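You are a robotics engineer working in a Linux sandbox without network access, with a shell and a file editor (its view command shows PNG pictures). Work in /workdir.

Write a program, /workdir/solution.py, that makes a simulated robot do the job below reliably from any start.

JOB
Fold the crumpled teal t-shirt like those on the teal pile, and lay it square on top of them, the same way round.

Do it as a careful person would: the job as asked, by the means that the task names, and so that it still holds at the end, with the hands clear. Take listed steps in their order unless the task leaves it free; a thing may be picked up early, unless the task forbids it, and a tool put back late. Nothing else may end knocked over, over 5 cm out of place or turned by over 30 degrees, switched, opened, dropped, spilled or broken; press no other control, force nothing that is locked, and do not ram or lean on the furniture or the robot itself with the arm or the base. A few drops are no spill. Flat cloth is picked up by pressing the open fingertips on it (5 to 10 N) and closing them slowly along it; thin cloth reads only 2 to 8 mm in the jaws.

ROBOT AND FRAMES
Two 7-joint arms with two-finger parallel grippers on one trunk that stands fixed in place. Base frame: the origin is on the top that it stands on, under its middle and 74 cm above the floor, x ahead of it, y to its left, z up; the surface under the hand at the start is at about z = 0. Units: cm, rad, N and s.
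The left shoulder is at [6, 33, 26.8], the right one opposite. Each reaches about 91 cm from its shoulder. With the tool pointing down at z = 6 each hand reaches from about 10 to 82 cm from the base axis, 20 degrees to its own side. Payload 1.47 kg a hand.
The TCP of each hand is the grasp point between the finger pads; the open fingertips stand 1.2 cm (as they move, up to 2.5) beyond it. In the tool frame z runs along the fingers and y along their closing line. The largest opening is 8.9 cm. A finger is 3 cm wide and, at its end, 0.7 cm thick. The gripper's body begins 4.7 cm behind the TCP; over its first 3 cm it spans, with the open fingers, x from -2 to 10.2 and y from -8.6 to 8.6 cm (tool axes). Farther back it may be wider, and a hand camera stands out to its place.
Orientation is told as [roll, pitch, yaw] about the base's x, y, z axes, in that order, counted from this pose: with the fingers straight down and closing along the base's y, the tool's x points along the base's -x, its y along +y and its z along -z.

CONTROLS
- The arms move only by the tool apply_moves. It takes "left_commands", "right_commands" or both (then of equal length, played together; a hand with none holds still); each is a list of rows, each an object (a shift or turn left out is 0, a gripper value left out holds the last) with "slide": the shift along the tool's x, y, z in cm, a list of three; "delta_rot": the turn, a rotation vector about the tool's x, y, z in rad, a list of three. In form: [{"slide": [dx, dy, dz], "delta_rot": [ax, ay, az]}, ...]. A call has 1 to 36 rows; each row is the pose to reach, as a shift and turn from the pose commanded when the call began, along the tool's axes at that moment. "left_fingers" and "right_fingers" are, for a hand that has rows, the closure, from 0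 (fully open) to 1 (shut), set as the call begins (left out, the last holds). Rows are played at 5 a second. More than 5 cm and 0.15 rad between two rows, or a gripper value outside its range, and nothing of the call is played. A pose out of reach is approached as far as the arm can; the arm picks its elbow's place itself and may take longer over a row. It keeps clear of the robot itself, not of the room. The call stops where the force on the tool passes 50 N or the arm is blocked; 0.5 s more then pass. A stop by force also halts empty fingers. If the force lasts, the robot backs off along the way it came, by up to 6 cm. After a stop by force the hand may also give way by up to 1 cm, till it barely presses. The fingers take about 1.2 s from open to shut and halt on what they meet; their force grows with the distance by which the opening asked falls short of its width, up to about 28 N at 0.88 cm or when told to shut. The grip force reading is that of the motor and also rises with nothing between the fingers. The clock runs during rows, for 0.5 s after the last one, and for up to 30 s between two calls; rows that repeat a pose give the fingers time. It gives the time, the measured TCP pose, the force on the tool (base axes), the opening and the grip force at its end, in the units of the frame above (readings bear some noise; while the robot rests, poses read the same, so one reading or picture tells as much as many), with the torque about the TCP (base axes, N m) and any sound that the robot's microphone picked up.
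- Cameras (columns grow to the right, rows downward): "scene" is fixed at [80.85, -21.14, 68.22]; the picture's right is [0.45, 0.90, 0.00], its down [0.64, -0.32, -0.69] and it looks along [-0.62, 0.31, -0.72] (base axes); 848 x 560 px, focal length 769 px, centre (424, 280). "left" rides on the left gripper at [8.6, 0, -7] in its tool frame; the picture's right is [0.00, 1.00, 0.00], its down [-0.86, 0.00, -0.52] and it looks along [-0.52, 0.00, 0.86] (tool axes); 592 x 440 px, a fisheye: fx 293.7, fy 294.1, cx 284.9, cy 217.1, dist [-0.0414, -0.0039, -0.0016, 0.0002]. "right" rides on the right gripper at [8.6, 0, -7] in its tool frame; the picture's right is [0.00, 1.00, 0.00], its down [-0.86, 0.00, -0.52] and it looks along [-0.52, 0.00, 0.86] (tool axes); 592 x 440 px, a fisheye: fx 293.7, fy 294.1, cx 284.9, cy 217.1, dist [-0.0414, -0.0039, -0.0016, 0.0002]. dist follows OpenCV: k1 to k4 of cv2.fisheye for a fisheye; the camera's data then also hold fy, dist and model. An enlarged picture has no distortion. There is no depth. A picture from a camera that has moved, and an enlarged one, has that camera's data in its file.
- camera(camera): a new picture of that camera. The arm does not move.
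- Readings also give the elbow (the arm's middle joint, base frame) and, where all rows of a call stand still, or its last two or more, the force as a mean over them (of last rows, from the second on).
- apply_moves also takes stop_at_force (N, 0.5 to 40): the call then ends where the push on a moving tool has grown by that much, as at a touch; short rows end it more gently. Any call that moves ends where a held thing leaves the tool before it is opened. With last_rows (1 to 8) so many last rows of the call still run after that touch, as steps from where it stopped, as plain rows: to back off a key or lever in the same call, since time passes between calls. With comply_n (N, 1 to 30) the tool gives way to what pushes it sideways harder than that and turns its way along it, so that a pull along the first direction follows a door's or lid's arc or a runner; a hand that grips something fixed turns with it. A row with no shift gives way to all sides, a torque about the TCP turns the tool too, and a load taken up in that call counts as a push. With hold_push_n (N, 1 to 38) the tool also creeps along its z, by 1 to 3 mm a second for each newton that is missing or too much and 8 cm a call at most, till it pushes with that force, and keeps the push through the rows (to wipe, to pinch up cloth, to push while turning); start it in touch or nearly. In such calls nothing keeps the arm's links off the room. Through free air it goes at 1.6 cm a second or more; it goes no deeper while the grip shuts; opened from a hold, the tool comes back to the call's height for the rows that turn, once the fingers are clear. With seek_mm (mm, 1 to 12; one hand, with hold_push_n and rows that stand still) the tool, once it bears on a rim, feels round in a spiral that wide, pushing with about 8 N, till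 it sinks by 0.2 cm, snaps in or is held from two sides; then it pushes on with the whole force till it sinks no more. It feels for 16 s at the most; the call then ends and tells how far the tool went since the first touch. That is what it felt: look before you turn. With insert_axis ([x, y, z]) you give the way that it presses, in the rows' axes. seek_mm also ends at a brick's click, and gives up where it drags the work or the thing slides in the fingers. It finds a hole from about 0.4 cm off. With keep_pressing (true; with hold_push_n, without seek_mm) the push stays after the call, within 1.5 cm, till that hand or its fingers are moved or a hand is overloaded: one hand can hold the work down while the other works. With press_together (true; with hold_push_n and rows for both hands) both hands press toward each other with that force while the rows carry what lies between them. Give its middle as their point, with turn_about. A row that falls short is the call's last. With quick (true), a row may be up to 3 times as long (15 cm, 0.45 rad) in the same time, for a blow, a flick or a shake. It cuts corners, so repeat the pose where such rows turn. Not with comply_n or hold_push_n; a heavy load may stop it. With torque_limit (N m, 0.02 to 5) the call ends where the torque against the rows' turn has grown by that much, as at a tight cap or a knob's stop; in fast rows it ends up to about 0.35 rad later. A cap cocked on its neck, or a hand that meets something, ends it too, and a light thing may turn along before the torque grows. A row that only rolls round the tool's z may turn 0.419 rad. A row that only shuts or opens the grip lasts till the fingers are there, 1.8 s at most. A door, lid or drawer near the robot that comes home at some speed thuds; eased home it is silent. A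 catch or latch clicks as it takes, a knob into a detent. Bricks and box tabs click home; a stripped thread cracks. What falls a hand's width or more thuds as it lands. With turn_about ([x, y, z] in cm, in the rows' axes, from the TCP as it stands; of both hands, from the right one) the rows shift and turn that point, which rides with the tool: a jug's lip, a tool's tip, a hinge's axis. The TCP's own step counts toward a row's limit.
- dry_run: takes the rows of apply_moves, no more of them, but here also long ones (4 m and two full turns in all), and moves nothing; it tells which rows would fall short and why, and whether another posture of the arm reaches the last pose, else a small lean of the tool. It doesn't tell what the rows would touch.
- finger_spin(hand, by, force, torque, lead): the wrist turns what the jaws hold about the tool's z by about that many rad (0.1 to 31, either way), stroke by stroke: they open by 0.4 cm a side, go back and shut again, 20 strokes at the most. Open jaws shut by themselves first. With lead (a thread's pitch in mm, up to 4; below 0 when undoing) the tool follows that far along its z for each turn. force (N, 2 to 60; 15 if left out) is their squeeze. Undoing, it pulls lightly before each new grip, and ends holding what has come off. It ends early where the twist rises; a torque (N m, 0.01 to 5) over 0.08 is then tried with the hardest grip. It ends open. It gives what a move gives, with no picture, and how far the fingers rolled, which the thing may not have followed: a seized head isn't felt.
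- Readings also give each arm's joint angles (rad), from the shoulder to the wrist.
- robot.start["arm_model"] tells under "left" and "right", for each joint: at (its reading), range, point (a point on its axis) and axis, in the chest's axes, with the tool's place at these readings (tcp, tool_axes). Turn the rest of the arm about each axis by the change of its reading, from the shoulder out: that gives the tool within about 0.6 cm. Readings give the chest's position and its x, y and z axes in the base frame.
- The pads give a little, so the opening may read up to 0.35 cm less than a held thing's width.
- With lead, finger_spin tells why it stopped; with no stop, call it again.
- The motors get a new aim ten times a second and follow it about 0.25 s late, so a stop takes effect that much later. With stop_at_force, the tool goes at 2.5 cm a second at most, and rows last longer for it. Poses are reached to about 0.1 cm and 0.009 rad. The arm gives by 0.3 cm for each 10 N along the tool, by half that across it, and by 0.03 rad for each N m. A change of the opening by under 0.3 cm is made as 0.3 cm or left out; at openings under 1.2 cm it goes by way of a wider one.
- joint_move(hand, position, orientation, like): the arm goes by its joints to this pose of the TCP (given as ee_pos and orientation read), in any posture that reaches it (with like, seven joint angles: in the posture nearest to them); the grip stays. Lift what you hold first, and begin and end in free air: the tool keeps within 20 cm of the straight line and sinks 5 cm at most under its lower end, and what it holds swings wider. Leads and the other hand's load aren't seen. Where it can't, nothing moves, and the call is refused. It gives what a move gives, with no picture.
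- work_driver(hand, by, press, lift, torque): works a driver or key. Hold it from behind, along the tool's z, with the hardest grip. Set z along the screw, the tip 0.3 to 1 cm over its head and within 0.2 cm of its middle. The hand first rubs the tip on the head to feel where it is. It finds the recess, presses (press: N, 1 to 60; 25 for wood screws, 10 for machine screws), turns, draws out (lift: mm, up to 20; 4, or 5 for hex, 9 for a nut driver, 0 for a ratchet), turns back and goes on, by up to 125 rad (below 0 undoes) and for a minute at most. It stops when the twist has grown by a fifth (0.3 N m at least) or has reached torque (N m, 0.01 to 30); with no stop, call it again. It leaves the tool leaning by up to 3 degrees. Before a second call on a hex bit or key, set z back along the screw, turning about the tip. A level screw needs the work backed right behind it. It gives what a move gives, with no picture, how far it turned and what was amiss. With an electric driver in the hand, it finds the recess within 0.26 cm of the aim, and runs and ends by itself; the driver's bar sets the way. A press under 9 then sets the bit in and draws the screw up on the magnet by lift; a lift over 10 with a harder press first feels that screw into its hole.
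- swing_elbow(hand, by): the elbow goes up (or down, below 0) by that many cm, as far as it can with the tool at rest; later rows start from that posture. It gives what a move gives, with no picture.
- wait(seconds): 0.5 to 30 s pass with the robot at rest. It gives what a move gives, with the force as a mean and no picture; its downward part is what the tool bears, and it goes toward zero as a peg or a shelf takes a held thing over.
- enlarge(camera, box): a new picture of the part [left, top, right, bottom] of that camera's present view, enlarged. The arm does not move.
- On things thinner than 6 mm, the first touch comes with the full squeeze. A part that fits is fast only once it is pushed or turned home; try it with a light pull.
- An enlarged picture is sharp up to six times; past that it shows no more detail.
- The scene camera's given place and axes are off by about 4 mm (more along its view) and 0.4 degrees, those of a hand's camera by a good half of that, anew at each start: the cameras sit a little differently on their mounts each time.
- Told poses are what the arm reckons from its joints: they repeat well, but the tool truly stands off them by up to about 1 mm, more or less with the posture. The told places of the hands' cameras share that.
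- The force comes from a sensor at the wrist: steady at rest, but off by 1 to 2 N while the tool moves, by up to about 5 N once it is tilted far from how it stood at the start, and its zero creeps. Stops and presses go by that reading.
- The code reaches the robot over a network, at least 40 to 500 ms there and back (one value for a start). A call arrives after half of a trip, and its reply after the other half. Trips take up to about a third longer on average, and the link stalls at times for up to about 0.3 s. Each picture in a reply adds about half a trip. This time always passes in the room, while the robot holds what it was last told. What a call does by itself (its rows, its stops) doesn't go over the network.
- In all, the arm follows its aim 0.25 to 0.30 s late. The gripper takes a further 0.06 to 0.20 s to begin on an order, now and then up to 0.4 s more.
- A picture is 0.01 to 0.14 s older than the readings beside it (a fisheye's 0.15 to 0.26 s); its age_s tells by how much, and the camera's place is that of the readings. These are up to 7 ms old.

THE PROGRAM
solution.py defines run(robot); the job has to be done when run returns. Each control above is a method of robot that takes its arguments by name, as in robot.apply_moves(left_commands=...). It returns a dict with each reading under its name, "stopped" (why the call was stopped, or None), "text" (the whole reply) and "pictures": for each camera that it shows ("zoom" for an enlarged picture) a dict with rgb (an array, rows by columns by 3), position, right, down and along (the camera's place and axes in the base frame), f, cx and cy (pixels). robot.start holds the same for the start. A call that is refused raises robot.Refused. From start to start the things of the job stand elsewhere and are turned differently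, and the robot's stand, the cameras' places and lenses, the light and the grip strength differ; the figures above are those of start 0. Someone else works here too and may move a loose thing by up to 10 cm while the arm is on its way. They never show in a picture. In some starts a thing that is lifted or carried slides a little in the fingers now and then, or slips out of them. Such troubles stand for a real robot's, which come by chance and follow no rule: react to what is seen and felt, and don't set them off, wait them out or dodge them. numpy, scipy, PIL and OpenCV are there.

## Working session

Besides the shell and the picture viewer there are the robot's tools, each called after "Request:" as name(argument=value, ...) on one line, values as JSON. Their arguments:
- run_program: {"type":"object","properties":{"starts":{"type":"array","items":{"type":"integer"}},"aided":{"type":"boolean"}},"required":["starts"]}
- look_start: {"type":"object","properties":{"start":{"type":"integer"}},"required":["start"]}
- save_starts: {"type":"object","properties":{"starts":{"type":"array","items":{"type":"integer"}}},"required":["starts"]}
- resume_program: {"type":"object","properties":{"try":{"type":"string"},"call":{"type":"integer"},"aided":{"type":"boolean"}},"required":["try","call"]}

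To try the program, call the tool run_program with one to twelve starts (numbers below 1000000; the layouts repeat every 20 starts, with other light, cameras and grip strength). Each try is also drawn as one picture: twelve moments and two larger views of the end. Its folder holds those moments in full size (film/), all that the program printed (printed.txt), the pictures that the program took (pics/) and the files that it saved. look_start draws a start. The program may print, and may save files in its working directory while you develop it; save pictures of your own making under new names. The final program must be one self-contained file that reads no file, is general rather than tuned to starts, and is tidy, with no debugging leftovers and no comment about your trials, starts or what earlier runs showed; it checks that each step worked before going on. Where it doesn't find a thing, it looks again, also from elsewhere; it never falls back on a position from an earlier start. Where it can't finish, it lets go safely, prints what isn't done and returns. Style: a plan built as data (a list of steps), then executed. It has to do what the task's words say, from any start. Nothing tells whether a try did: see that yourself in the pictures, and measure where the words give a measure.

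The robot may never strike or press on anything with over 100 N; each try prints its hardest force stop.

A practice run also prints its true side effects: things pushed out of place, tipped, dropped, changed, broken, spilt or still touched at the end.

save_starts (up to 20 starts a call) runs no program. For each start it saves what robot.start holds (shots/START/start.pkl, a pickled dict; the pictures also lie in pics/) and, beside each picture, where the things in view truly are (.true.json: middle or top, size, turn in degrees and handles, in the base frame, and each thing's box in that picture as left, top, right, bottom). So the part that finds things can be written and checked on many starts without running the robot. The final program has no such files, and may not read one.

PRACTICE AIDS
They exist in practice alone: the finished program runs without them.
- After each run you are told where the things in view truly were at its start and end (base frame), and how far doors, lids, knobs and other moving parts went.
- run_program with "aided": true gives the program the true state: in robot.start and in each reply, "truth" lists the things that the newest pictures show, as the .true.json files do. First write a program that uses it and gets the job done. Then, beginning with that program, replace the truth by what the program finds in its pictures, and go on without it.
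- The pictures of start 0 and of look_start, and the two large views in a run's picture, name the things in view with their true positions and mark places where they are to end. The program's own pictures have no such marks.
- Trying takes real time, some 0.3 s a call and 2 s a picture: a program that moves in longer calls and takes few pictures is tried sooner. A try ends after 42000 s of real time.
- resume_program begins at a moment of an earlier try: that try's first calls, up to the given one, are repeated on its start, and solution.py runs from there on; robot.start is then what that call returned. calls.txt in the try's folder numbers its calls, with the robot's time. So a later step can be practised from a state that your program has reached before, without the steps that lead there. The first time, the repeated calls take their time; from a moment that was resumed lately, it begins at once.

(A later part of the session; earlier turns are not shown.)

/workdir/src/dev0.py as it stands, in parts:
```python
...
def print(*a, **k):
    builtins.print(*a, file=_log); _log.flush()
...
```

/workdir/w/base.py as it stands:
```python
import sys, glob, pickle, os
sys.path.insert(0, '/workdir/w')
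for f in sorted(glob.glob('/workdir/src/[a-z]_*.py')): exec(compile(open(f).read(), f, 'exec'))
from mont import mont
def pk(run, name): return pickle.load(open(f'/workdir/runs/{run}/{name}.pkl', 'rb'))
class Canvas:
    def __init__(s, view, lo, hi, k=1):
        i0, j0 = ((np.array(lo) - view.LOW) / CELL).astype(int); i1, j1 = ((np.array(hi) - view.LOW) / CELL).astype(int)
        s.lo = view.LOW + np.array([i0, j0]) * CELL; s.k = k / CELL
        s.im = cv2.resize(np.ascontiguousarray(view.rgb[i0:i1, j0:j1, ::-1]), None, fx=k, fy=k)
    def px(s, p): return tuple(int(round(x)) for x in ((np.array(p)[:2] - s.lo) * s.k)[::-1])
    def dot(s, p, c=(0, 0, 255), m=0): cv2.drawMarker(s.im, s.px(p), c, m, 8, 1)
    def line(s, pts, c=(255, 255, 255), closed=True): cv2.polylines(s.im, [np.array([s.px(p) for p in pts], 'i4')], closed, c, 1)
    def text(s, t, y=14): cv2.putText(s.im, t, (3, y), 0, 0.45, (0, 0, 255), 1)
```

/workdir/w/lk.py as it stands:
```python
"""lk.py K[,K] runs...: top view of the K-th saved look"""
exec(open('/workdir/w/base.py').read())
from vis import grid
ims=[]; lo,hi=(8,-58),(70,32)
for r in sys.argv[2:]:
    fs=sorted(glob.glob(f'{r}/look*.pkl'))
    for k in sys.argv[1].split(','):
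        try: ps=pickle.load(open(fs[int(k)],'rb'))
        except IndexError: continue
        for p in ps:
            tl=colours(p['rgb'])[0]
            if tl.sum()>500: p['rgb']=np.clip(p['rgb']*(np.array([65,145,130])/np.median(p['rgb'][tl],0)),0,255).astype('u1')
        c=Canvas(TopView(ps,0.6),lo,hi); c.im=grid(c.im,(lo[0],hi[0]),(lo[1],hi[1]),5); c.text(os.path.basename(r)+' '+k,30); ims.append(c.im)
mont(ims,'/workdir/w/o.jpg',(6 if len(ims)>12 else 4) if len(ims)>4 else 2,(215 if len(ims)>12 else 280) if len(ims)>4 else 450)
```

```bash
cd /workdir; cat w/fin.py; python3 w/fin.py runs/035_start{121,124,138,132,131,120,123,126,129} 2>&1 | tail -12
```

```text
"""fin.py runs...: final pile, ortho-rectified by its own relief, pile box (true centre) and +-2.5 box; prints edges"""
exec(open('/workdir/w/base.py').read())
from vis import load
import re
ims=[]
for r in sys.argv[1:]:
    log=open(f'{r}/log.txt').read()
    if '\nend ' not in log: print(r,'no end'); continue
    ps=pickle.load(open(sorted(glob.glob(f'{r}/pile*.pkl'))[-1],'rb')) if glob.glob(f'{r}/pile*.pkl') else [load(f) for f in sorted(glob.glob(f'{r}/pics/*_left.png'))[-2:]]
    t=re.findall(r'TRUTH.* neck (\[.*?\]) open \S+ top (\S+) pile \((\[.*?\]), (\S+)\)',log)
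    if t: neck,top,c,yaw=map(eval,t[-1]); c=np.array(c[:2]); a=np.radians(yaw-90)
    else:
        m=re.findall(r'\npile .*?origin=array\((\[.*?\])\), u=array\((\[.*?\])\)','\n'+log)[0]; c,u=np.array(eval(m[0])),eval(m[1]); a=heading(u); neck=None; top=0
    F=Frame(c,np.array([np.cos(a),np.sin(a)]))
    g=cells((-23,-19),(23,19),0.125); xy=c+g[...,:1]*F.u+g[...,1:]*F.v
    hxy,h=relief(ps,c,24,0.8)
    H=map_coordinates(h,np.moveaxis((xy-hxy[0,0])/0.125,2,0),order=0,mode='nearest')
    Z=np.interp(g[...,0],[-17,-10,0,17],[4.6,5.5,5.8,6.0])
    w=np.clip((g[...,0]+3)/6,0,1)[...,None]
    L=[cv2.remap(p['rgb'],*project(p,np.dstack([xy,Z])),cv2.INTER_CUBIC) for p in ps]
    im=np.where(g[...,:1]<0,L[0],L[-1]); teal,yel,_=colours(im)
    m=cv2.morphologyEx((teal|yel).astype('u1'),cv2.MORPH_CLOSE,np.ones((7,7)))>0; m=cv2.morphologyEx(m.astype('u1'),cv2.MORPH_OPEN,np.ones((3,3)))>0
    p=g[m]; lo,hi=p.min(0),p.max(0); core=cv2.erode(m.astype('u1'),np.ones((49,49)))>0
    print(r[5:],'u %.1f..%.1f (%.1f) v %.1f..%.1f (%.1f) fill %.2f'%(lo[0],hi[0],hi[0]-lo[0],lo[1],hi[1],hi[1]-lo[1],m.sum()*0.125**2/np.prod(hi-lo)),'h',np.percentile(H[core],[10,50,90]).round(1),'top',top,'neck',neck and F.local(np.array(neck[:2])).round(1))
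    im=np.ascontiguousarray(np.clip(im*(np.array([65,145,130])/np.median(im[teal],0)),0,255).astype('u1')[...,::-1])
    for e,col in ((0,(255,255,255)),(2.5,(0,0,255))):
        cv2.rectangle(im,(int((19-14-e)*8),int((23-17.2-e)*8)),(int((19+14+e)*8),int((23+17.8+e)*8)),col,1)
    cv2.putText(im,r[5:],(4,14),0,0.5,(0,0,255),1); ims.append(im)
mont(ims,'/workdir/w/o.jpg',6,368)
035_start121 u -17.2..17.4 (34.6) v -14.0..16.6 (30.6) fill 0.88 h [4.8 7.4 9.4] top 9.8 neck [-15.4   1.8]
035_start124 u -17.1..16.5 (33.6) v -19.0..13.8 (32.8) fill 0.91 h [4.2 6.8 8.4] top 9.0 neck [-14.8   0.5]
runs/035_start138 no end
035_start132 u -16.8..17.4 (34.1) v -13.0..17.0 (30.0) fill 0.87 h [ 5.   8.6 11. ] top 11.3 neck [-12.4   0.1]
035_start131 u -16.8..17.1 (33.9) v -14.5..15.2 (29.8) fill 0.88 h [5.2 6.8 8. ] top 9.4 neck [-15.3  -0.8]
035_start120 u -17.0..17.4 (34.4) v -19.0..15.0 (34.0) fill 0.82 h [5.6 7.8 9.6] top 10.2 neck [-10.    2.2]
035_start123 u -16.5..17.6 (34.1) v -19.0..14.6 (33.6) fill 0.85 h [4.  6.2 8.4] top 9.7 neck [-14.4   1.7]
035_start126 u -16.5..17.2 (33.8) v -13.9..15.5 (29.4) fill 0.89 h [ 5.4  7.8 10.2] top 10.8 neck [-10.2  -1.1]
035_start129 u -16.8..16.4 (33.1) v -19.0..13.5 (32.5) fill 0.92 h [4.4 6.6 7.8] top 8.4 neck [-15.3  -0.6]
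```

View /workdir/w/o.jpg

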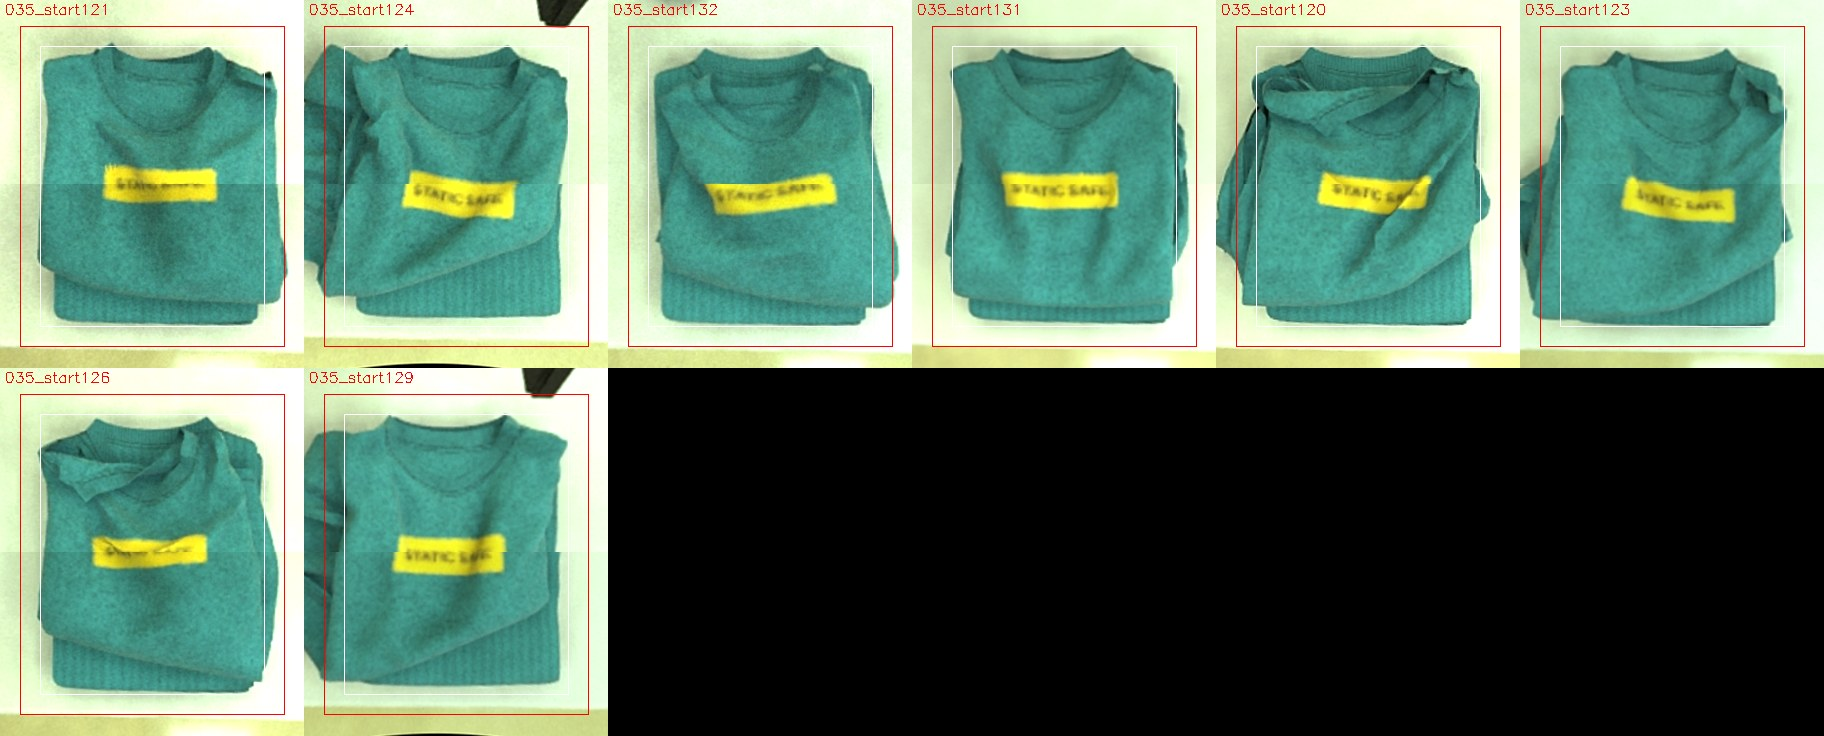

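```bash
cd /workdir; for s in 121 124 132 120 138 131 123 126 129; do r=runs/035_start$s; echo "=== $s $(grep -o 'jaw.: [0-9.]*' $r/log.txt) $(grep '^collar at' $r/log.txt | cut -c1-15) $(grep '^flat' $r/log.txt | sed 's/.*len/len/; s/sides.*//' | cut -c1-22 | tr '\n' '|')"; sed -n '/== fold_up_hem/,$p' $r/log.txt | grep "TRUTH" | sed 's/pile.*box/box/; s/   TRUTH//' | sed -n '1p;2p;4p;5p' | python3 -c "
import sys,re
for l in sys.stdin:
    l=l.strip(); c=eval(re.search(r'(\[\[.*?\]\])',l).group(1)); n=re.search(r'neck (\[.*?\])',l).group(1); print('   hem',c[0],c[1],'neck',n, l[l.index('box'):][:130])
"; sed -n '/== lift_packet/,/== lay_down/p' $r/log.txt | grep -o " w[0-9.]* g[0-9]*" | tail -2 | tr '\n' ' '; echo; done; python3 w/lk.py 5 runs/035_start{124,132,120,138,131,123,126,129}
```

```text
=== 121 jaw': 6.6 collar at 1.100 len 62.3 collar -15.48|len 66.0 collar -14.92|len 66.9 collar -15.09|len 66.9 collar -15.10|len 52.5 collar -14.90|len 36.1 collar -16.69|
   hem [53.5, 9.1, 2.9] [32.7, 9.4, 2.5] neck [43.6, 13.0, 0.2] box [[31.3, 11.8, 1.1], [28.4, -20.0, 2.1], [56.9, -18.2, 1.3], [58.2, 11.6, 0.9]] [43.6, -5.1, 1.2]
   hem [43.0, 38.2, 4.1] [41.8, 43.3, 38.6] neck [43.5, 32.8, 37.1] box [[36.4, 20.0, 17.4], [42.7, 17.7, 37.6], [43.9, 47.5, 9.5], [40.2, 47.3, 23.7]] [41.7, 33.5, 20.1]
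   hem [47.8, 38.2, 4.1] [30.8, 46.5, 8.6] neck [32.6, 36.0, 7.4] box [[30.6, 50.5, 7.0], [31.1, 21.0, 8.1], [52.1, 21.3, 5.9], [56.3, 51.2, 4.2]] [43.7, 37.2, 6.2]
   hem [47.8, 38.2, 4.1] [28.2, 46.6, 4.8] neck [26.6, 36.4, 4.1] box [[26.9, 21.6, 5.5], [51.7, 20.7, 5.2], [56.3, 51.2, 4.0], [28.0, 48.7, 6.6]] [43.8, 37.3, 6.1]
 w0.68 g17  w0.6 g12 
=== 124 jaw': 6.6 collar at 0.699 len 62.8 collar -15.56|len 67.7 collar -14.08|len 68.1 collar -14.55|len 68.0 collar -14.46|len 36.6 collar -14.32|
   hem [46.4, 14.4, 0.7] [34.0, 14.3, 1.6] neck [44.4, 20.6, 0.2] box [[30.8, -13.8, 1.5], [56.7, -14.3, 1.9], [58.8, 18.3, 1.5], [30.9, 20.0, 1.0]] [43.7, 1.8, 1.3]
   hem [43.7, 36.3, 0.2] [31.7, 35.1, 0.8] neck [48.6, 46.3, 37.9] box [[28.3, 29.6, 0.8], [53.7, 22.7, 0.5], [50.6, 56.2, 37.5], [47.6, 60.8, 36.4]] [45.1, 40.6, 15.9]
   hem [43.8, 36.3, 0.2] [32.0, 36.0, 0.5] neck [38.0, 49.6, 7.6] box [[29.4, 33.1, 2.5], [53.8, 22.5, 1.2], [53.5, 60.5, 5.1], [36.1, 63.5, 7.4]] [47.0, 43.4, 4.7]
   hem [43.8, 36.3, 0.2] [32.0, 36.0, 0.5] neck [32.2, 50.2, 4.1] box [[29.3, 33.2, 1.9], [53.8, 22.6, 1.2], [53.6, 60.5, 5.0], [33.7, 62.8, 5.9]] [46.9, 43.4, 4.6]
 w0.52 g27  w0.67 g15 
=== 132 jaw': 6.6 collar at -1.09 len 63.4 collar -13.11|len 66.4 collar -11.94|len 66.7 collar -12.00|len 66.9 collar -12.10|len 35.1 collar -13.76|
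   hem [49.7, 18.6, 2.7] [36.9, 12.4, 2.4] neck [43.3, 21.7, 0.2] box [[31.0, 20.9, 2.0], [30.2, -11.1, 2.9], [57.4, -11.2, 1.0], [55.6, 20.3, 1.3]] [43.3, 3.7, 1.4]
   hem [27.8, 46.2, 6.6] [36.4, 47.5, 30.0] neck [40.4, 42.1, 33.9] box [[30.8, 31.8, 16.9], [38.6, 29.4, 35.8], [41.6, 57.7, 11.6], [29.5, 52.3, 16.4]] [36.9, 45.2, 18.9]
   hem [31.2, 56.7, 4.8] [32.2, 50.4, 5.9] neck [24.6, 44.6, 6.8] box [[26.3, 57.4, 5.6], [26.6, 32.0, 7.2], [47.3, 33.8, 6.5], [51.0, 61.7, 4.0]] [39.8, 48.1, 6.8]
   hem [31.3, 56.7, 4.9] [32.4, 50.4, 6.0] neck [24.6, 44.8, 4.1] box [[26.0, 32.7, 5.4], [47.5, 33.8, 6.4], [51.5, 61.3, 4.9], [22.4, 55.2, 6.2]] [40.0, 48.1, 6.6]
 w0.51 g28  w0.26 g28 
=== 120 jaw': 6.6 collar at -4.39 len 62.5 collar -14.39|len 65.5 collar -14.40|len 66.1 collar -14.32|len 65.9 collar -14.60|len 35.1 collar -17.33|
   hem [51.5, 19.1, 1.8] [34.4, 13.9, 4.7] neck [42.5, 21.5, 0.2] box [[30.2, 20.6, 0.2], [28.5, -10.6, 2.4], [57.2, -11.6, 2.4], [57.0, 20.4, 1.3]] [43.4, 3.8, 1.3]
   hem [44.3, 30.0, 38.2] [51.1, 28.3, 0.8] neck [49.2, 43.9, 36.8] box [[38.9, 51.6, 16.7], [43.3, 25.5, 2.4], [52.8, 28.4, 9.4], [47.1, 56.1, 36.3]] [47.0, 38.9, 19.8]
   hem [33.4, 35.7, 7.3] [50.5, 29.4, 0.2] neck [38.6, 46.8, 7.5] box [[33.7, 34.6, 6.4], [56.2, 25.2, 1.3], [54.9, 56.2, 6.0], [35.9, 58.9, 8.1]] [49.0, 41.6, 5.8]
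   hem [32.5, 36.3, 5.2] [50.5, 29.4, 0.2] neck [37.0, 47.0, 6.1] box [[32.4, 56.8, 5.8], [34.2, 31.9, 7.3], [62.0, 30.2, 6.0], [54.0, 57.5, 6.4]] [49.1, 41.6, 5.7]
 w0.59 g22  w0.44 g28 
=== 138 jaw': 7.7 collar at 1.0 len 65.2 collar -15.69|len 67.7 collar -15.48|len 68.0 collar -15.93|len 67.8 collar -15.92|len 37.4 collar -15.73|
   hem [50.8, 14.9, 1.8] [34.7, 15.6, 1.8] neck [41.9, 21.2, 0.2] box [[27.5, -13.4, 1.7], [57.0, -13.7, 2.5], [57.9, 19.1, 1.0], [29.6, 20.6, 1.0]] [43.1, 2.0, 1.2]
   hem [46.0, 26.7, 0.2] [29.7, 23.1, 0.2] neck [48.3, 48.8, 38.1] box [[25.6, 28.0, 0.9], [54.4, 19.3, 0.9], [49.4, 58.1, 37.7], [46.8, 61.4, 35.5]] [45.1, 40.1, 15.8]
   hem [46.4, 28.3, 0.2] [30.2, 28.7, 0.2] neck [38.7, 52.1, 7.5] box [[28.7, 26.4, 0.2], [53.2, 19.1, 0.9], [51.4, 64.3, 5.6], [37.4, 64.6, 6.6]] [47.4, 43.2, 4.5]
 w0.47 g22  w0.61 g16 
=== 131 jaw': 7.7 collar at 0.300 len 62.5 collar -13.87|len 65.5 collar -13.36|len 66.1 collar -13.68|len 66.2 collar -13.55|len 36.5 collar -13.43|
   hem [52.2, 14.7, 1.4] [32.2, 13.6, 2.4] neck [45.2, 20.5, 0.2] box [[31.6, 19.3, 0.4], [31.3, -12.8, 2.4], [59.2, -12.9, 1.9], [58.7, 19.4, 0.7]] [45.1, 1.7, 1.3]
   hem [39.0, 34.9, 37.3] [42.2, 54.6, 35.4] neck [44.0, 40.7, 37.5] box [[38.9, 28.1, 9.4], [43.8, 27.6, 37.5], [44.0, 56.3, 29.6], [39.2, 55.7, 11.3]] [41.5, 41.9, 22.8]
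   hem [31.9, 40.9, 4.1] [32.5, 57.6, 5.4] neck [33.8, 44.2, 7.7] box [[31.7, 58.2, 8.1], [32.5, 30.8, 6.9], [55.7, 30.8, 5.7], [55.8, 58.6, 5.2]] [44.1, 44.8, 6.0]
   hem [32.2, 40.9, 4.1] [32.2, 57.7, 4.7] neck [26.7, 43.8, 4.1] box [[27.5, 57.4, 5.4], [28.3, 30.1, 5.1], [55.8, 30.8, 5.6], [55.8, 58.6, 5.1]] [44.1, 44.8, 5.9]
 w0.49 g28  w0.63 g17 
=== 123 jaw': 8.8 collar at 1.500 len 64.2 collar -14.98|len 66.2 collar -14.38|len 66.5 collar -14.63|len 66.6 collar -14.65|len 37.1 collar -16.74|
   hem [52.5, 13.9, 1.0] [34.7, 14.3, 1.0] neck [42.1, 21.4, 0.2] box [[29.0, 19.9, 0.8], [30.0, -15.0, 1.3], [58.5, -13.7, 1.3], [57.5, 19.6, 2.1]] [43.7, 1.8, 1.2]
   hem [44.9, 32.1, 37.1] [51.5, 21.8, 0.5] neck [48.3, 43.1, 38.6] box [[41.4, 54.2, 23.2], [46.9, 20.8, 2.9], [51.4, 19.8, 3.3], [47.8, 56.3, 36.3]] [46.7, 38.2, 20.5]
   hem [37.2, 35.4, 6.2] [51.2, 23.1, 0.2] neck [39.8, 46.0, 8.2] box [[38.3, 59.3, 7.5], [48.5, 21.4, 1.1], [63.4, 28.2, 4.9], [52.7, 61.0, 4.0]] [50.4, 40.7, 5.6]
   hem [36.9, 35.7, 4.2] [51.2, 23.1, 0.2] neck [32.6, 46.4, 4.1] box [[35.5, 57.8, 5.8], [33.3, 31.3, 5.2], [63.6, 28.2, 4.8], [52.9, 60.9, 4.0]] [50.4, 40.7, 5.4]
 w0.59 g22  w0.73 g23 
=== 126 jaw': 8.8 collar at -0.60 len 62.8 collar -13.49|len 66.4 collar -12.73|len 66.4 collar -12.91|len 66.6 collar -12.99|len 36.9 collar -12.79|
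   hem [51.9, 15.5, 1.8] [37.5, 14.6, 2.2] neck [44.2, 21.3, 0.2] box [[31.9, 21.0, 0.6], [30.4, -14.2, 0.8], [58.5, -12.9, 2.0], [56.7, 20.0, 0.5]] [44.4, 2.1, 1.2]
   hem [35.4, 44.7, 4.1] [45.9, 52.8, 34.4] neck [49.0, 40.1, 37.1] box [[33.2, 43.7, 5.1], [46.9, 26.8, 38.0], [54.1, 56.8, 10.1], [43.4, 55.9, 24.1]] [46.2, 43.5, 21.2]
   hem [38.9, 50.1, 4.1] [39.0, 55.6, 4.1] neck [40.5, 43.4, 7.2] box [[37.8, 30.7, 9.4], [55.2, 30.3, 4.9], [62.8, 59.4, 5.1], [39.1, 58.6, 4.5]] [48.9, 46.4, 6.4]
   hem [38.9, 50.1, 4.1] [39.3, 55.7, 4.1] neck [36.8, 43.7, 6.2] box [[34.2, 32.2, 7.5], [57.2, 32.0, 5.9], [62.9, 59.4, 4.8], [36.0, 57.4, 5.1]] [49.0, 46.3, 6.3]
 w0.43 g28  w0.59 g18 
=== 129 jaw': 8.8 collar at 0.500 len 62.7 collar -14.58|len 64.7 collar -13.97|len 65.7 collar -14.09|len 65.8 collar -14.15|len 35.2 collar -14.07|
   hem [50.7, 15.6, 2.6] [37.9, 10.1, 3.5] neck [43.4, 21.0, 0.2] box [[30.7, 20.2, 1.4], [29.4, -13.4, 0.9], [58.8, -12.7, 2.4], [57.4, 19.5, 1.2]] [44.1, 2.1, 1.2]
   hem [48.8, 20.2, 0.2] [37.8, 22.0, 0.1] neck [48.6, 41.1, 37.4] box [[29.5, 22.4, 1.1], [54.7, 13.0, 1.5], [50.7, 50.2, 37.2], [46.7, 55.2, 37.1]] [45.9, 34.8, 17.0]
   hem [49.3, 21.4, 0.2] [38.8, 25.4, 0.2] neck [40.0, 44.0, 7.9] box [[31.7, 27.1, 2.2], [54.9, 13.7, 1.0], [54.4, 54.9, 5.2], [38.3, 57.9, 7.0]] [48.1, 37.6, 4.7]
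   hem [49.3, 21.4, 0.2] [38.8, 25.4, 0.2] neck [31.7, 44.1, 4.1] box [[33.4, 57.6, 7.1], [31.6, 27.0, 2.1], [54.9, 13.7, 1.0], [53.8, 55.6, 4.5]] [47.9, 37.6, 4.5]
 w0.52 g27  w0.6 g17 
```

View /workdir/w/o.jpg

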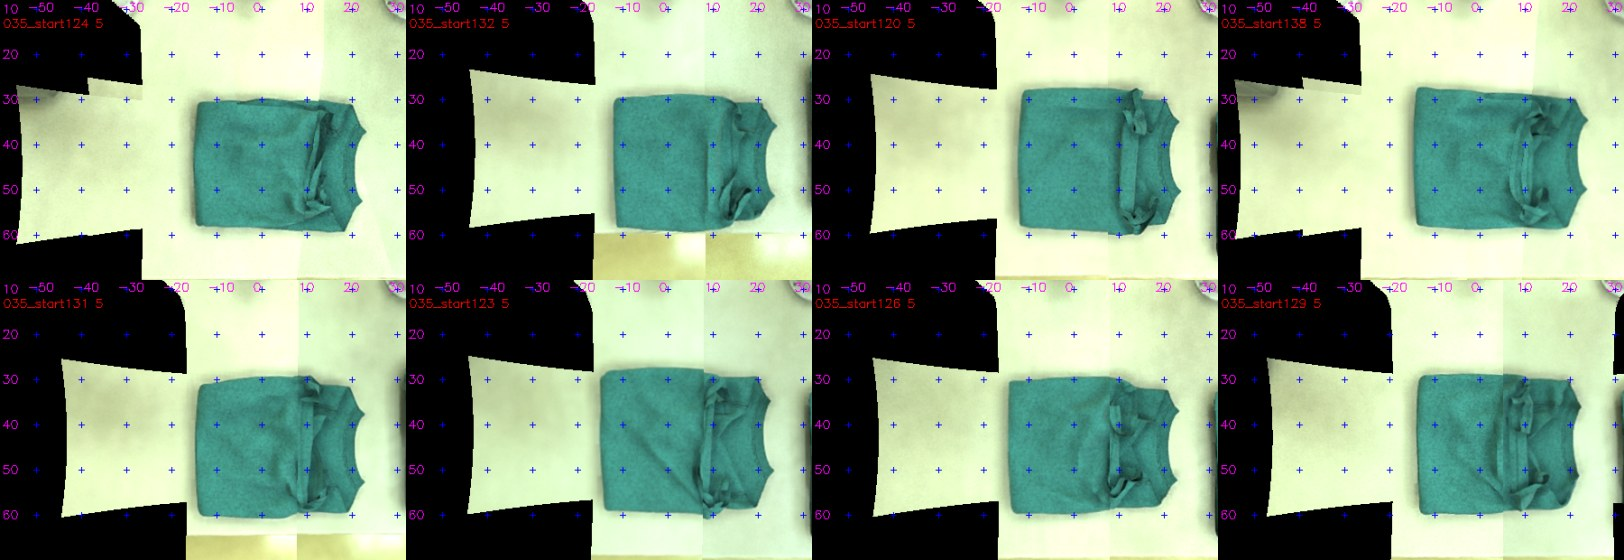

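```bash
cd /workdir; ls runs/035_start131 | tr '\n' ' '; echo; sed -n '/== lift_packet/,$p' runs/035_start131/log.txt | sed 's/ F[-0-9.,]* / /g; s/ j[-0-9.,]* e[-0-9,]*//g; s/pile (.*box/box/' | cut -c1-250 | tail -22; for n in $(seq -w 008 030); do r=$(ls -d runs/${n}_* | head -1); echo "$r x$(ls -d runs/${n}_* | wc -l): $(grep '^==' $r/log.txt 2>/dev/null | sed 's/== //' | tail -5 | tr '\n' ' ')"; done; ls w | tr '\n' ' '
```

```text
calls.txt film film.png log.txt look013.pkl look049.pkl look072.pkl look085.pkl look096.pkl look111.pkl mid042.pkl pics pile009.pkl pile116.pkl pile139.pkl printed.txt solution.py 
#117 t=200 joint 47.4,54.9,32.0 o0.00,-0.00,1.57 w8.89 g0 | 42.8,-7.9,32.0 o-0.00,-0.00,-1.57 w8.89 g0
places {'left': array([32.13, 16.58]), 'right': array([56.52, 17.53])}
#118 t=204 apply 38.4,16.6,26.5 o-0.00,0.00,2.43 w7.66 g0 | 60.8,7.3,26.5 o0.02,0.12,-2.37 w7.66 g0
#119 t=207 apply 32.1,16.6,6.8 o0.06,0.00,-3.09 w7.66 g0 | 56.3,17.6,7.1 o0.06,0.11,-2.88 w7.66 g0
#122 t=211 apply 32.2,16.6,2.1 o0.07,-0.00,-3.08 w7.77 g2 | 56.4,17.5,2.1 o0.06,0.11,-2.89 w7.73 g1
#123 t=214 apply 32.6,13.0,2.9 o0.06,0.01,-3.10 w2.2 g8 | 56.6,14.3,3.1 o0.06,0.12,-2.88 w0.73 g20
#124 t=215 apply 32.6,13.0,3.1 o0.06,0.02,-3.09 w0.63 g16 | 56.6,14.3,3.1 o0.06,0.12,-2.88 w0.73 g20
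#125 t=221 apply 41.9,54.3,39.0 o-0.19,-0.01,1.57 w0.49 g28 | 41.4,29.3,38.7 o-0.43,-0.23,1.79 w0.63 g17
   TRUTH  [[39.0, 34.9, 37.3], [42.2, 54.6, 35.4], [38.8, 40.7, 23.7], [41.7, 47.4, 29.6]] neck [44.0, 40.7, 37.5] open 0.07 top 39.4 box [[38.9, 28.1, 9.4], [43.8, 27.6, 37.5], [44.0, 56.3, 29.6], [39.2, 55.7, 11.3]] [41.5, 41.9, 22.8]
== lay_down_packet
#127 t=225 apply 47.4,57.5,35.5 o-0.40,0.00,1.57 w0.49 g28 | 46.6,32.1,34.7 o-0.85,-0.31,1.81 w0.63 g17
#128 t=227 apply 56.8,57.3,26.5 o-0.40,0.00,1.57 w0.49 g28 | 56.1,32.0,25.8 o-0.86,-0.31,1.81 w0.63 g16
   TRUTH peek [[53.1, 38.8, 23.7], [57.8, 57.7, 23.1], [55.7, 44.1, 10.6], [57.8, 49.6, 16.2]] neck [59.1, 43.7, 25.6] open 0.1 top 26.9 box [[53.3, 31.0, 5.6], [61.1, 30.8, 3.9], [64.5, 57.4, 8.4], [54.2, 58.6, 5.8]] [58.2, 44.8, 11.9]
#130 t=230 apply 31.3,57.3,8.8 o-0.34,-0.00,1.58 w0.49 g28 | 31.4,33.1,8.8 o-0.35,0.07,1.76 w0.63 g17
   TRUTH peek [[31.9, 40.9, 4.1], [32.5, 57.6, 5.4], [43.7, 44.1, 4.8], [38.7, 49.3, 5.3]] neck [33.8, 44.2, 7.7] open 0.22 top 9.4 box [[31.7, 58.2, 8.1], [32.5, 30.8, 6.9], [55.7, 30.8, 5.7], [55.8, 58.6, 5.2]] [44.1, 44.8, 6.0]
#132 t=234 apply 31.4,57.3,8.8 o-0.34,-0.00,1.58 w4.97 g0 | 31.4,33.0,8.9 o-0.35,0.07,1.76 w4.97 g0
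#133 t=236 apply 32.3,57.4,25.7 o-0.00,0.00,1.57 w4.97 g0 | 32.1,32.6,25.6 o-0.10,-0.16,1.78 w4.97 g0
#135 t=242 joint 32.2,57.4,25.7 o-0.00,0.00,1.57 w4.97 g0 | 26.3,18.1,32.0 o-0.00,0.00,-1.57 w4.97 g0
#136 t=244 apply 37.2,54.9,38.0 o-0.00,0.35,1.57 w8.86 g0 | 26.3,18.1,32.0 o-0.00,0.00,-1.57 w4.97 g0
#138 t=246 apply 47.2,54.8,37.9 o0.00,0.35,1.57 w8.86 g0 | 26.3,18.1,32.0 o-0.00,0.00,-1.57 w4.97 g0
end Pile(frame=Frame(origin=array([42.3, 45.4]), u=array([1., 0.])), length=33.0, width=28.80000114440918, top=7.2, label=Frame(origin=array([42.79, 44.55]), u=array([1., 0.])))
   TRUTH  [[32.2, 40.9, 4.1], [32.2, 57.7, 4.7], [43.7, 44.1, 4.8], [38.8, 49.3, 5.3]] neck [26.7, 43.8, 4.1] open 0.26 top 9.4 box [[27.5, 57.4, 5.4], [28.3, 30.1, 5.1], [55.8, 30.8, 5.6], [55.8, 58.6, 5.1]] [44.1, 44.8, 5.9]
runs/008_start10 x7: 
runs/009_start10 x1: 
runs/010_start10 x4: 
runs/011_start10 x6: 
runs/012_start30 x1: 
runs/013_start30 x1: 
runs/014_start30 x1: 
runs/015_start30 x1: 
runs/016_start30 x1: 
runs/017_start30 x1: 
runs/018_start20 x12: 
runs/019_start33 x12: survey take_cuff take_hem hang lay_out 
runs/020_start46 x12: lay_out take_far_side lay_again raise_near_side fold_near_side 
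runs/021_start63 x12: lay_again fold_near_side fold_sleeve fold_up_hem carry 
runs/022_start79 x12: take_hem hang lay_out take_far_side lay_again 
runs/023_start80 x1: lift_packet lower_packet lay_down_packet 
runs/024_start80 x1: lift_packet lower_packet lay_down_packet 
runs/025_start80 x1: pats press 
runs/026_start80 x1: fold_up_hem lift_packet hang_over_pile lay_down_packet 
runs/027_start80 x1: fold_up_hem lift_packet hang_over_pile lay_down_packet 
runs/028_start80 x1: lift_packet hang_over_pile lay_down_packet 
runs/029_start80 x1: lift_packet hang_over_pile lay_down_packet 
runs/030_start80 x1: lift_packet lay_down_packet 
base.py e.py e_main.py fake.py fin.py hp.py hq.py kin.py lg.py lib0.py lk.py ly.py m_left.jpg m_right.jpg m_scene.jpg mont.py o.jpg o1.jpg o2.jpg ov.py pr.py pv.py see.py st.py t1.py t2.py t3.py t4.py t5.py t6.py tv.py v.py vis.py ws.py 
```

```bash
cd /workdir; for s in 035_start123 035_start124 031_start100 031_start102 035_start121; do echo $s;  sed -n '/== lift_packet/,$p' runs/$s/log.txt | sed 's/ F[-0-9.,]* / /g; s/ e[-0-9,]*//g; s/pile (.*box/box/' | grep -A9 "== lay_down" | grep -v "^==" | cut -c1-260 | sed 's/\[\[.*\]\] neck/neck/' | head -5; done; cat w/t5.py | head -40; sed -n 1,60p w/fake.py
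```

```text
035_start123
#121 t=190 apply 52.7,57.1,35.7 o-0.40,-0.00,1.57 w0.59 g22 j-0.2,-0.1,-0.3,1.9,0.2,1.0,-2.2 | 51.8,31.6,34.6 o-1.01,-0.38,1.85 w0.68 g23 j1.4,0.7,-0.6,1.3,-0.6,0.3,3.1
#122 t=191 apply 62.2,57.0,26.8 o-0.40,-0.00,1.57 w0.59 g22 j-0.2,0.2,-0.3,1.8,0.3,0.8,-2.2 | 61.3,31.7,25.7 o-1.01,-0.38,1.86 w0.68 g23 j1.2,1.0,-0.6,1.1,-0.2,0.2,2.8
   TRUTH peek neck [63.7, 45.8, 27.3] open 0.19 top 27.7 box [[57.1, 59.5, 10.0], [50.3, 21.4, 1.3], [69.2, 30.9, 3.4], [63.9, 59.0, 22.7]] [61.0, 41.0, 11.0]
#124 t=195 apply 37.9,57.0,8.8 o-0.35,0.00,1.57 w0.59 g22 j-0.2,-0.1,-0.4,2.7,0.6,0.3,-2.8 | 38.0,32.7,9.0 o-0.34,0.07,1.76 w0.68 g23 j1.3,1.0,-0.2,0.9,-0.1,1.1,2.6
   TRUTH peek neck [39.8, 46.0, 8.2] open 0.24 top 10.0 box [[38.3, 59.3, 7.5], [48.5, 21.4, 1.1], [63.4, 28.2, 4.9], [52.7, 61.0, 4.0]] [50.4, 40.7, 5.6]
035_start124
#136 t=205 apply 51.2,62.1,35.5 o-0.41,0.00,1.57 w0.52 g26 j-0.3,-0.1,-0.3,1.9,0.3,1.0,-2.3 | 50.1,36.3,33.8 o-1.30,-0.58,2.00 w0.63 g14 j1.7,1.1,-1.2,1.4,0.1,-0.0,3.1
#137 t=206 apply 60.7,62.1,26.6 o-0.40,0.00,1.57 w0.52 g27 j-0.3,0.2,-0.3,1.7,0.4,0.8,-2.3 | 59.6,36.5,25.1 o-1.31,-0.57,2.01 w0.63 g13 j1.4,1.4,-1.1,0.9,0.5,-0.1,2.7
   TRUTH peek neck [62.3, 49.3, 26.0] open 0.24 top 27.0 box [[29.8, 33.5, 2.2], [53.8, 22.6, 1.2], [66.4, 42.7, 7.1], [61.6, 63.8, 23.8]] [54.4, 43.4, 8.6]
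#139 t=210 apply 35.8,62.1,8.7 o-0.34,0.00,1.57 w0.52 g27 j-0.4,-0.0,-0.4,2.6,0.6,0.4,-3.0 | 35.8,37.2,8.5 o-0.44,-0.08,1.76 w0.63 g13 j1.6,1.2,-0.7,1.0,0.3,0.9,2.6
   TRUTH peek neck [38.0, 49.6, 7.6] open 0.26 top 9.2 box [[29.4, 33.1, 2.5], [53.8, 22.5, 1.2], [53.5, 60.5, 5.1], [36.1, 63.5, 7.4]] [47.0, 43.4, 4.7]
031_start100
#116 t=188 apply 64.8,55.5,35.7 o-0.40,0.00,1.57 w0.76 g22 j0.4,0.4,-1.0,1.5,0.6,1.1,-2.3 | 63.8,32.9,34.0 o-1.27,-0.71,1.91 w0.69 g21 j1.4,1.3,-1.2,0.8,1.0,0.2,2.5
#117 t=193 apply 33.6,55.6,8.7 o-0.55,0.00,1.57 w0.76 g21 j0.3,-0.5,-1.4,2.9,-0.4,0.1,-2.3 | 33.5,34.0,8.8 o-0.55,0.00,1.57 w0.69 g22 j1.8,1.2,-1.0,1.1,0.4,1.0,2.7
#118 t=196 apply 33.6,55.6,8.7 o-0.55,0.00,1.57 w4.49 g0 j0.3,-0.5,-1.4,2.9,-0.4,0.1,-2.3 | 33.5,34.1,8.7 o-0.55,0.00,1.57 w4.49 g0 j1.8,1.2,-1.0,1.1,0.4,1.0,2.7
#119 t=198 apply 31.4,55.6,20.2 o-0.55,0.00,1.57 w4.49 g0 j0.2,-1.4,-1.1,2.8,-1.0,1.0,-1.7 | 31.4,34.1,20.1 o-0.55,0.00,1.57 w4.49 g0 j1.8,1.1,-1.0,1.0,0.4,1.2,2.7
#121 t=200 apply 31.5,55.6,20.2 o-0.55,0.00,1.57 w4.49 g0 j0.2,-1.4,-1.1,2.8,-1.0,1.0,-1.7 | 31.4,34.0,25.1 o-0.55,0.00,1.57 w4.49 g0 j1.8,1.0,-1.0,0.8,0.3,1.3,2.7
031_start102
#126 t=200 apply 65.0,55.5,35.8 o-0.41,0.00,1.56 w0.68 g23 j0.4,0.4,-1.0,1.5,0.6,1.1,-2.3 | 64.0,32.9,33.9 o-1.28,-0.72,1.91 w0.73 g25 j1.3,1.3,-1.1,0.9,0.7,0.1,2.6
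#127 t=204 apply 33.6,55.5,8.8 o-0.55,0.00,1.57 w0.68 g23 j0.3,-0.6,-1.4,2.9,-0.5,0.1,-2.3 | 33.8,34.2,8.7 o-0.56,-0.01,1.57 w0.73 g24 j1.8,1.2,-1.0,1.1,0.5,1.0,2.7
#128 t=207 apply 33.7,55.4,8.8 o-0.55,0.00,1.57 w4.48 g0 j0.3,-0.5,-1.4,2.9,-0.5,0.1,-2.3 | 33.8,34.2,8.7 o-0.56,-0.01,1.57 w4.51 g0 j1.8,1.2,-1.0,1.1,0.5,1.0,2.7
#129 t=209 apply 31.6,55.4,20.3 o-0.55,0.00,1.57 w4.48 g0 j0.1,-1.3,-1.1,2.8,-0.9,0.9,-1.8 | 31.7,34.2,20.1 o-0.56,-0.01,1.57 w4.51 g0 j1.8,1.1,-1.1,1.0,0.4,1.2,2.7
#131 t=211 apply 31.6,55.4,20.3 o-0.55,0.00,1.57 w4.48 g0 j0.1,-1.3,-1.1,2.8,-0.9,0.9,-1.8 | 31.7,34.2,25.0 o-0.56,-0.01,1.57 w4.51 g0 j1.8,1.1,-1.1,0.8,0.4,1.3,2.7
035_start121
#134 t=201 apply 47.6,47.1,35.7 o-0.40,0.00,1.57 w0.68 g16 j-0.1,-0.4,-0.2,2.2,0.0,1.0,-1.9 | 47.2,22.3,35.5 o-0.58,-0.06,1.75 w0.6 g12 j1.1,0.4,-0.1,1.3,-0.4,1.0,2.6
#135 t=203 apply 57.0,47.0,26.7 o-0.41,-0.00,1.57 w0.68 g17 j-0.0,-0.1,-0.3,2.2,0.1,0.7,-2.0 | 56.7,22.2,26.5 o-0.59,-0.07,1.75 w0.6 g11 j1.0,0.6,-0.2,1.2,-0.3,0.8,2.5
   TRUTH peek neck [59.0, 35.8, 25.5] open 0.17 top 27.1 box [[40.7, 31.0, 5.2], [59.9, 21.8, 20.7], [62.6, 49.8, 5.1], [37.8, 41.4, 5.0]] [56.0, 37.0, 10.6]
#137 t=206 apply 30.9,47.2,9.1 o-0.21,0.08,1.57 w0.68 g16 j-0.2,-0.5,-0.5,3.0,-0.1,0.5,-2.2 | 30.5,22.7,9.1 o-0.34,0.07,1.76 w0.64 g12 j1.3,0.6,-0.1,1.7,-0.4,0.8,2.9
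   TRUTH peek neck [32.6, 36.0, 7.4] open 0.22 top 9.8 box [[30.6, 50.5, 7.0], [31.1, 21.0, 8.1], [52.1, 21.3, 5.9], [56.3, 51.2, 4.2]] [43.7, 37.2, 6.2]
exec(open('/workdir/w/fake.py').read())
Peek.do=lambda s,a:None
for r in ('100','104','108','111','112'):
    job=at('031_start'+r,'lift_packet',5,r in sys.argv)
    for f in (lift_packet,lay_down_packet):
        job.arms.robot.reset(); job.arms.run(f(job)); print(r,job.pile.frame.origin,f.__name__,job.arms.robot.report())
"""kinematic stand-in for the robot: plays plans offline and reports the arms' gap and joint limits"""
__name__='fake'
exec(open('/workdir/w/kin.py').read())
class Fake:
    def __init__(s,q,verbose=False):
        s.q=dict(zip(HANDS,q)); s.w=dict.fromkeys(HANDS,8.9); s.start=s.state(); s.reset(); s.verbose=verbose; s.n=0
    def reset(s): s.worst=(99,); s.res=0; s.lo={h:np.full(7,9.) for h in HANDS}; s.hi={h:np.full(7,-9.) for h in HANDS}
    def state(s):
        d=dict(stopped=None,text='',t=0)
        for h in HANDS:
            t,r,p,_=fk(h,s.q[h]); d.update({h+'_ee_pos':t,h+'_orientation':Rotation.from_matrix(r@DOWN.T).as_euler('xyz'),h+'_gripper_width':max(s.w[h],0.36),h+'_grip_force':25,h+'_joint angles':s.q[h],h+'_elbow':p[3],h+'_ft_force':[0,0,0]})
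        return d
    def show(s,g):
        if s.verbose:
            d=s.state(); f=lambda v,n=1:",".join(f"{x:.{n}f}" for x in v)
            print('  ',' | '.join(f"{f(d[h+'_ee_pos'],0)} o{f(d[h+'_orientation'])} j{f(s.q[h])} e{f(d[h+'_elbow'],0)}" for h in HANDS),*g)
    def apply_moves(s,**k):
        st={h:fk(h,s.q[h])[:2] for h in HANDS}; n=len(k.get('left_commands') or k['right_commands']); w=(99,)
        for i in range(n):
            for h in HANDS:
                if h+'_commands' in k:
                    c=k[h+'_commands'][i]; t,r=st[h]; s.q[h],e=ik(h,t+r@c['slide'],r@turn(c['delta_rot']),s.q[h]); s.res=max(s.res,e)
                    s.lo[h]=np.minimum(s.lo[h],s.q[h]); s.hi[h]=np.maximum(s.hi[h],s.q[h])
                    if h+'_fingers' in k: s.w[h]=8.9*(1-k[h+'_fingers'])
            w=min(w,gap(s.q['left'],s.q['right'])[0])
        s.worst=min(s.worst,w); s.show(w); return s.state()
    def joint_move(s,hand,position,orientation,like):
        s.q[hand],e=ik(hand,np.array(position),Rotation.from_euler('xyz',orientation).as_matrix()@DOWN,like); s.show(()); return s.state()
    def camera(s,camera): return {'pictures':{camera:None}}
    def report(s):
        return 'gap %s res %.1f'%(' '.join(map(str,s.worst)),s.res)+''.join(' | %s j2 %.1f j4 %.1f j6 %.1f j7 %.1f..%.1f'%(h[0],s.lo[h][1],s.hi[h][3],s.lo[h][5],s.lo[h][6],s.hi[h][6]) for h in HANDS)
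Blob.still_in=lambda s,p:True
Job.see_pile=lambda s,p:(s.arms.hover({'left':p.frame.place(5,4)},p.frame),p)[1]
LAY = {1: (42, 35), 4: (47, 50), 7: (47, 35), 8: (42, 50), 16: (42, 50), 19: (42, 50), 11: (42, 45), 12: (37, 45), 18: (47, 50)}
def at(run,step,look,verbose=False):
    log=open(f'/workdir/runs/{run}/log.txt').read().split('\n'); i=log.index('== '+step)
    l=[x for x in log[:i] if x.startswith('#')][-1]
    job=Job(Fake(parse(l),verbose)); c=np.array(LAY.get(int(run.split('start')[1])%20,(47,45)),float)
    job.pile=Pile(Frame(c,BASE.u),35,27.8,3.8); job.bench=Frame(np.array([43.5,min(c[1]-19.4,32)]),BASE.u); job.width=28
    ps=pickle.load(open(sorted(glob.glob(f'/workdir/runs/{run}/look*.pkl'))[look],'rb'))
    job.flat=Flat(TopView(ps,0.6).blobs(job.pile)[0],job.bench); return job
```

```bash
cd /workdir; for s in 124 129 138 131; do ls runs/035_start$s/pics/*scene.png | tail -2 | head -1; done > /tmp/f; cat /tmp/f; cat w/mont.py; python3 w/mont.py 2 560 $(cat /tmp/f)
```

```text
runs/035_start124/pics/158_scene.png
runs/035_start129/pics/150_scene.png
runs/035_start138/pics/146_scene.png
runs/035_start131/pics/150_scene.png
import sys, cv2, numpy as np
def mont(paths, out, cols=3, h=None):
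    ims = [cv2.imread(p) if isinstance(p, str) else p for p in paths]
    h = h or min(592, max(i.shape[0] for i in ims))
    o = []
    for p, i in zip(paths, ims):
        i = cv2.resize(i, (int(i.shape[1]*h/i.shape[0]), h), interpolation=cv2.INTER_AREA)
        if isinstance(p, str): cv2.putText(i, p.split('/')[-1][:-4], (4, 16), 0, 0.55, (0, 0, 255), 2)
        o.append(i)
    rows = [np.hstack(o[k:k+cols]) for k in range(0, len(o), cols)]
    W = max(r.shape[1] for r in rows)
    cv2.imwrite(out, np.vstack([np.pad(r, ((0, 0), (0, W-r.shape[1]), (0, 0))) for r in rows]), [cv2.IMWRITE_JPEG_QUALITY, 88])
if __name__ == '__main__':
    mont(sys.argv[3:], '/workdir/w/o.jpg', int(sys.argv[1]), int(sys.argv[2]))
```

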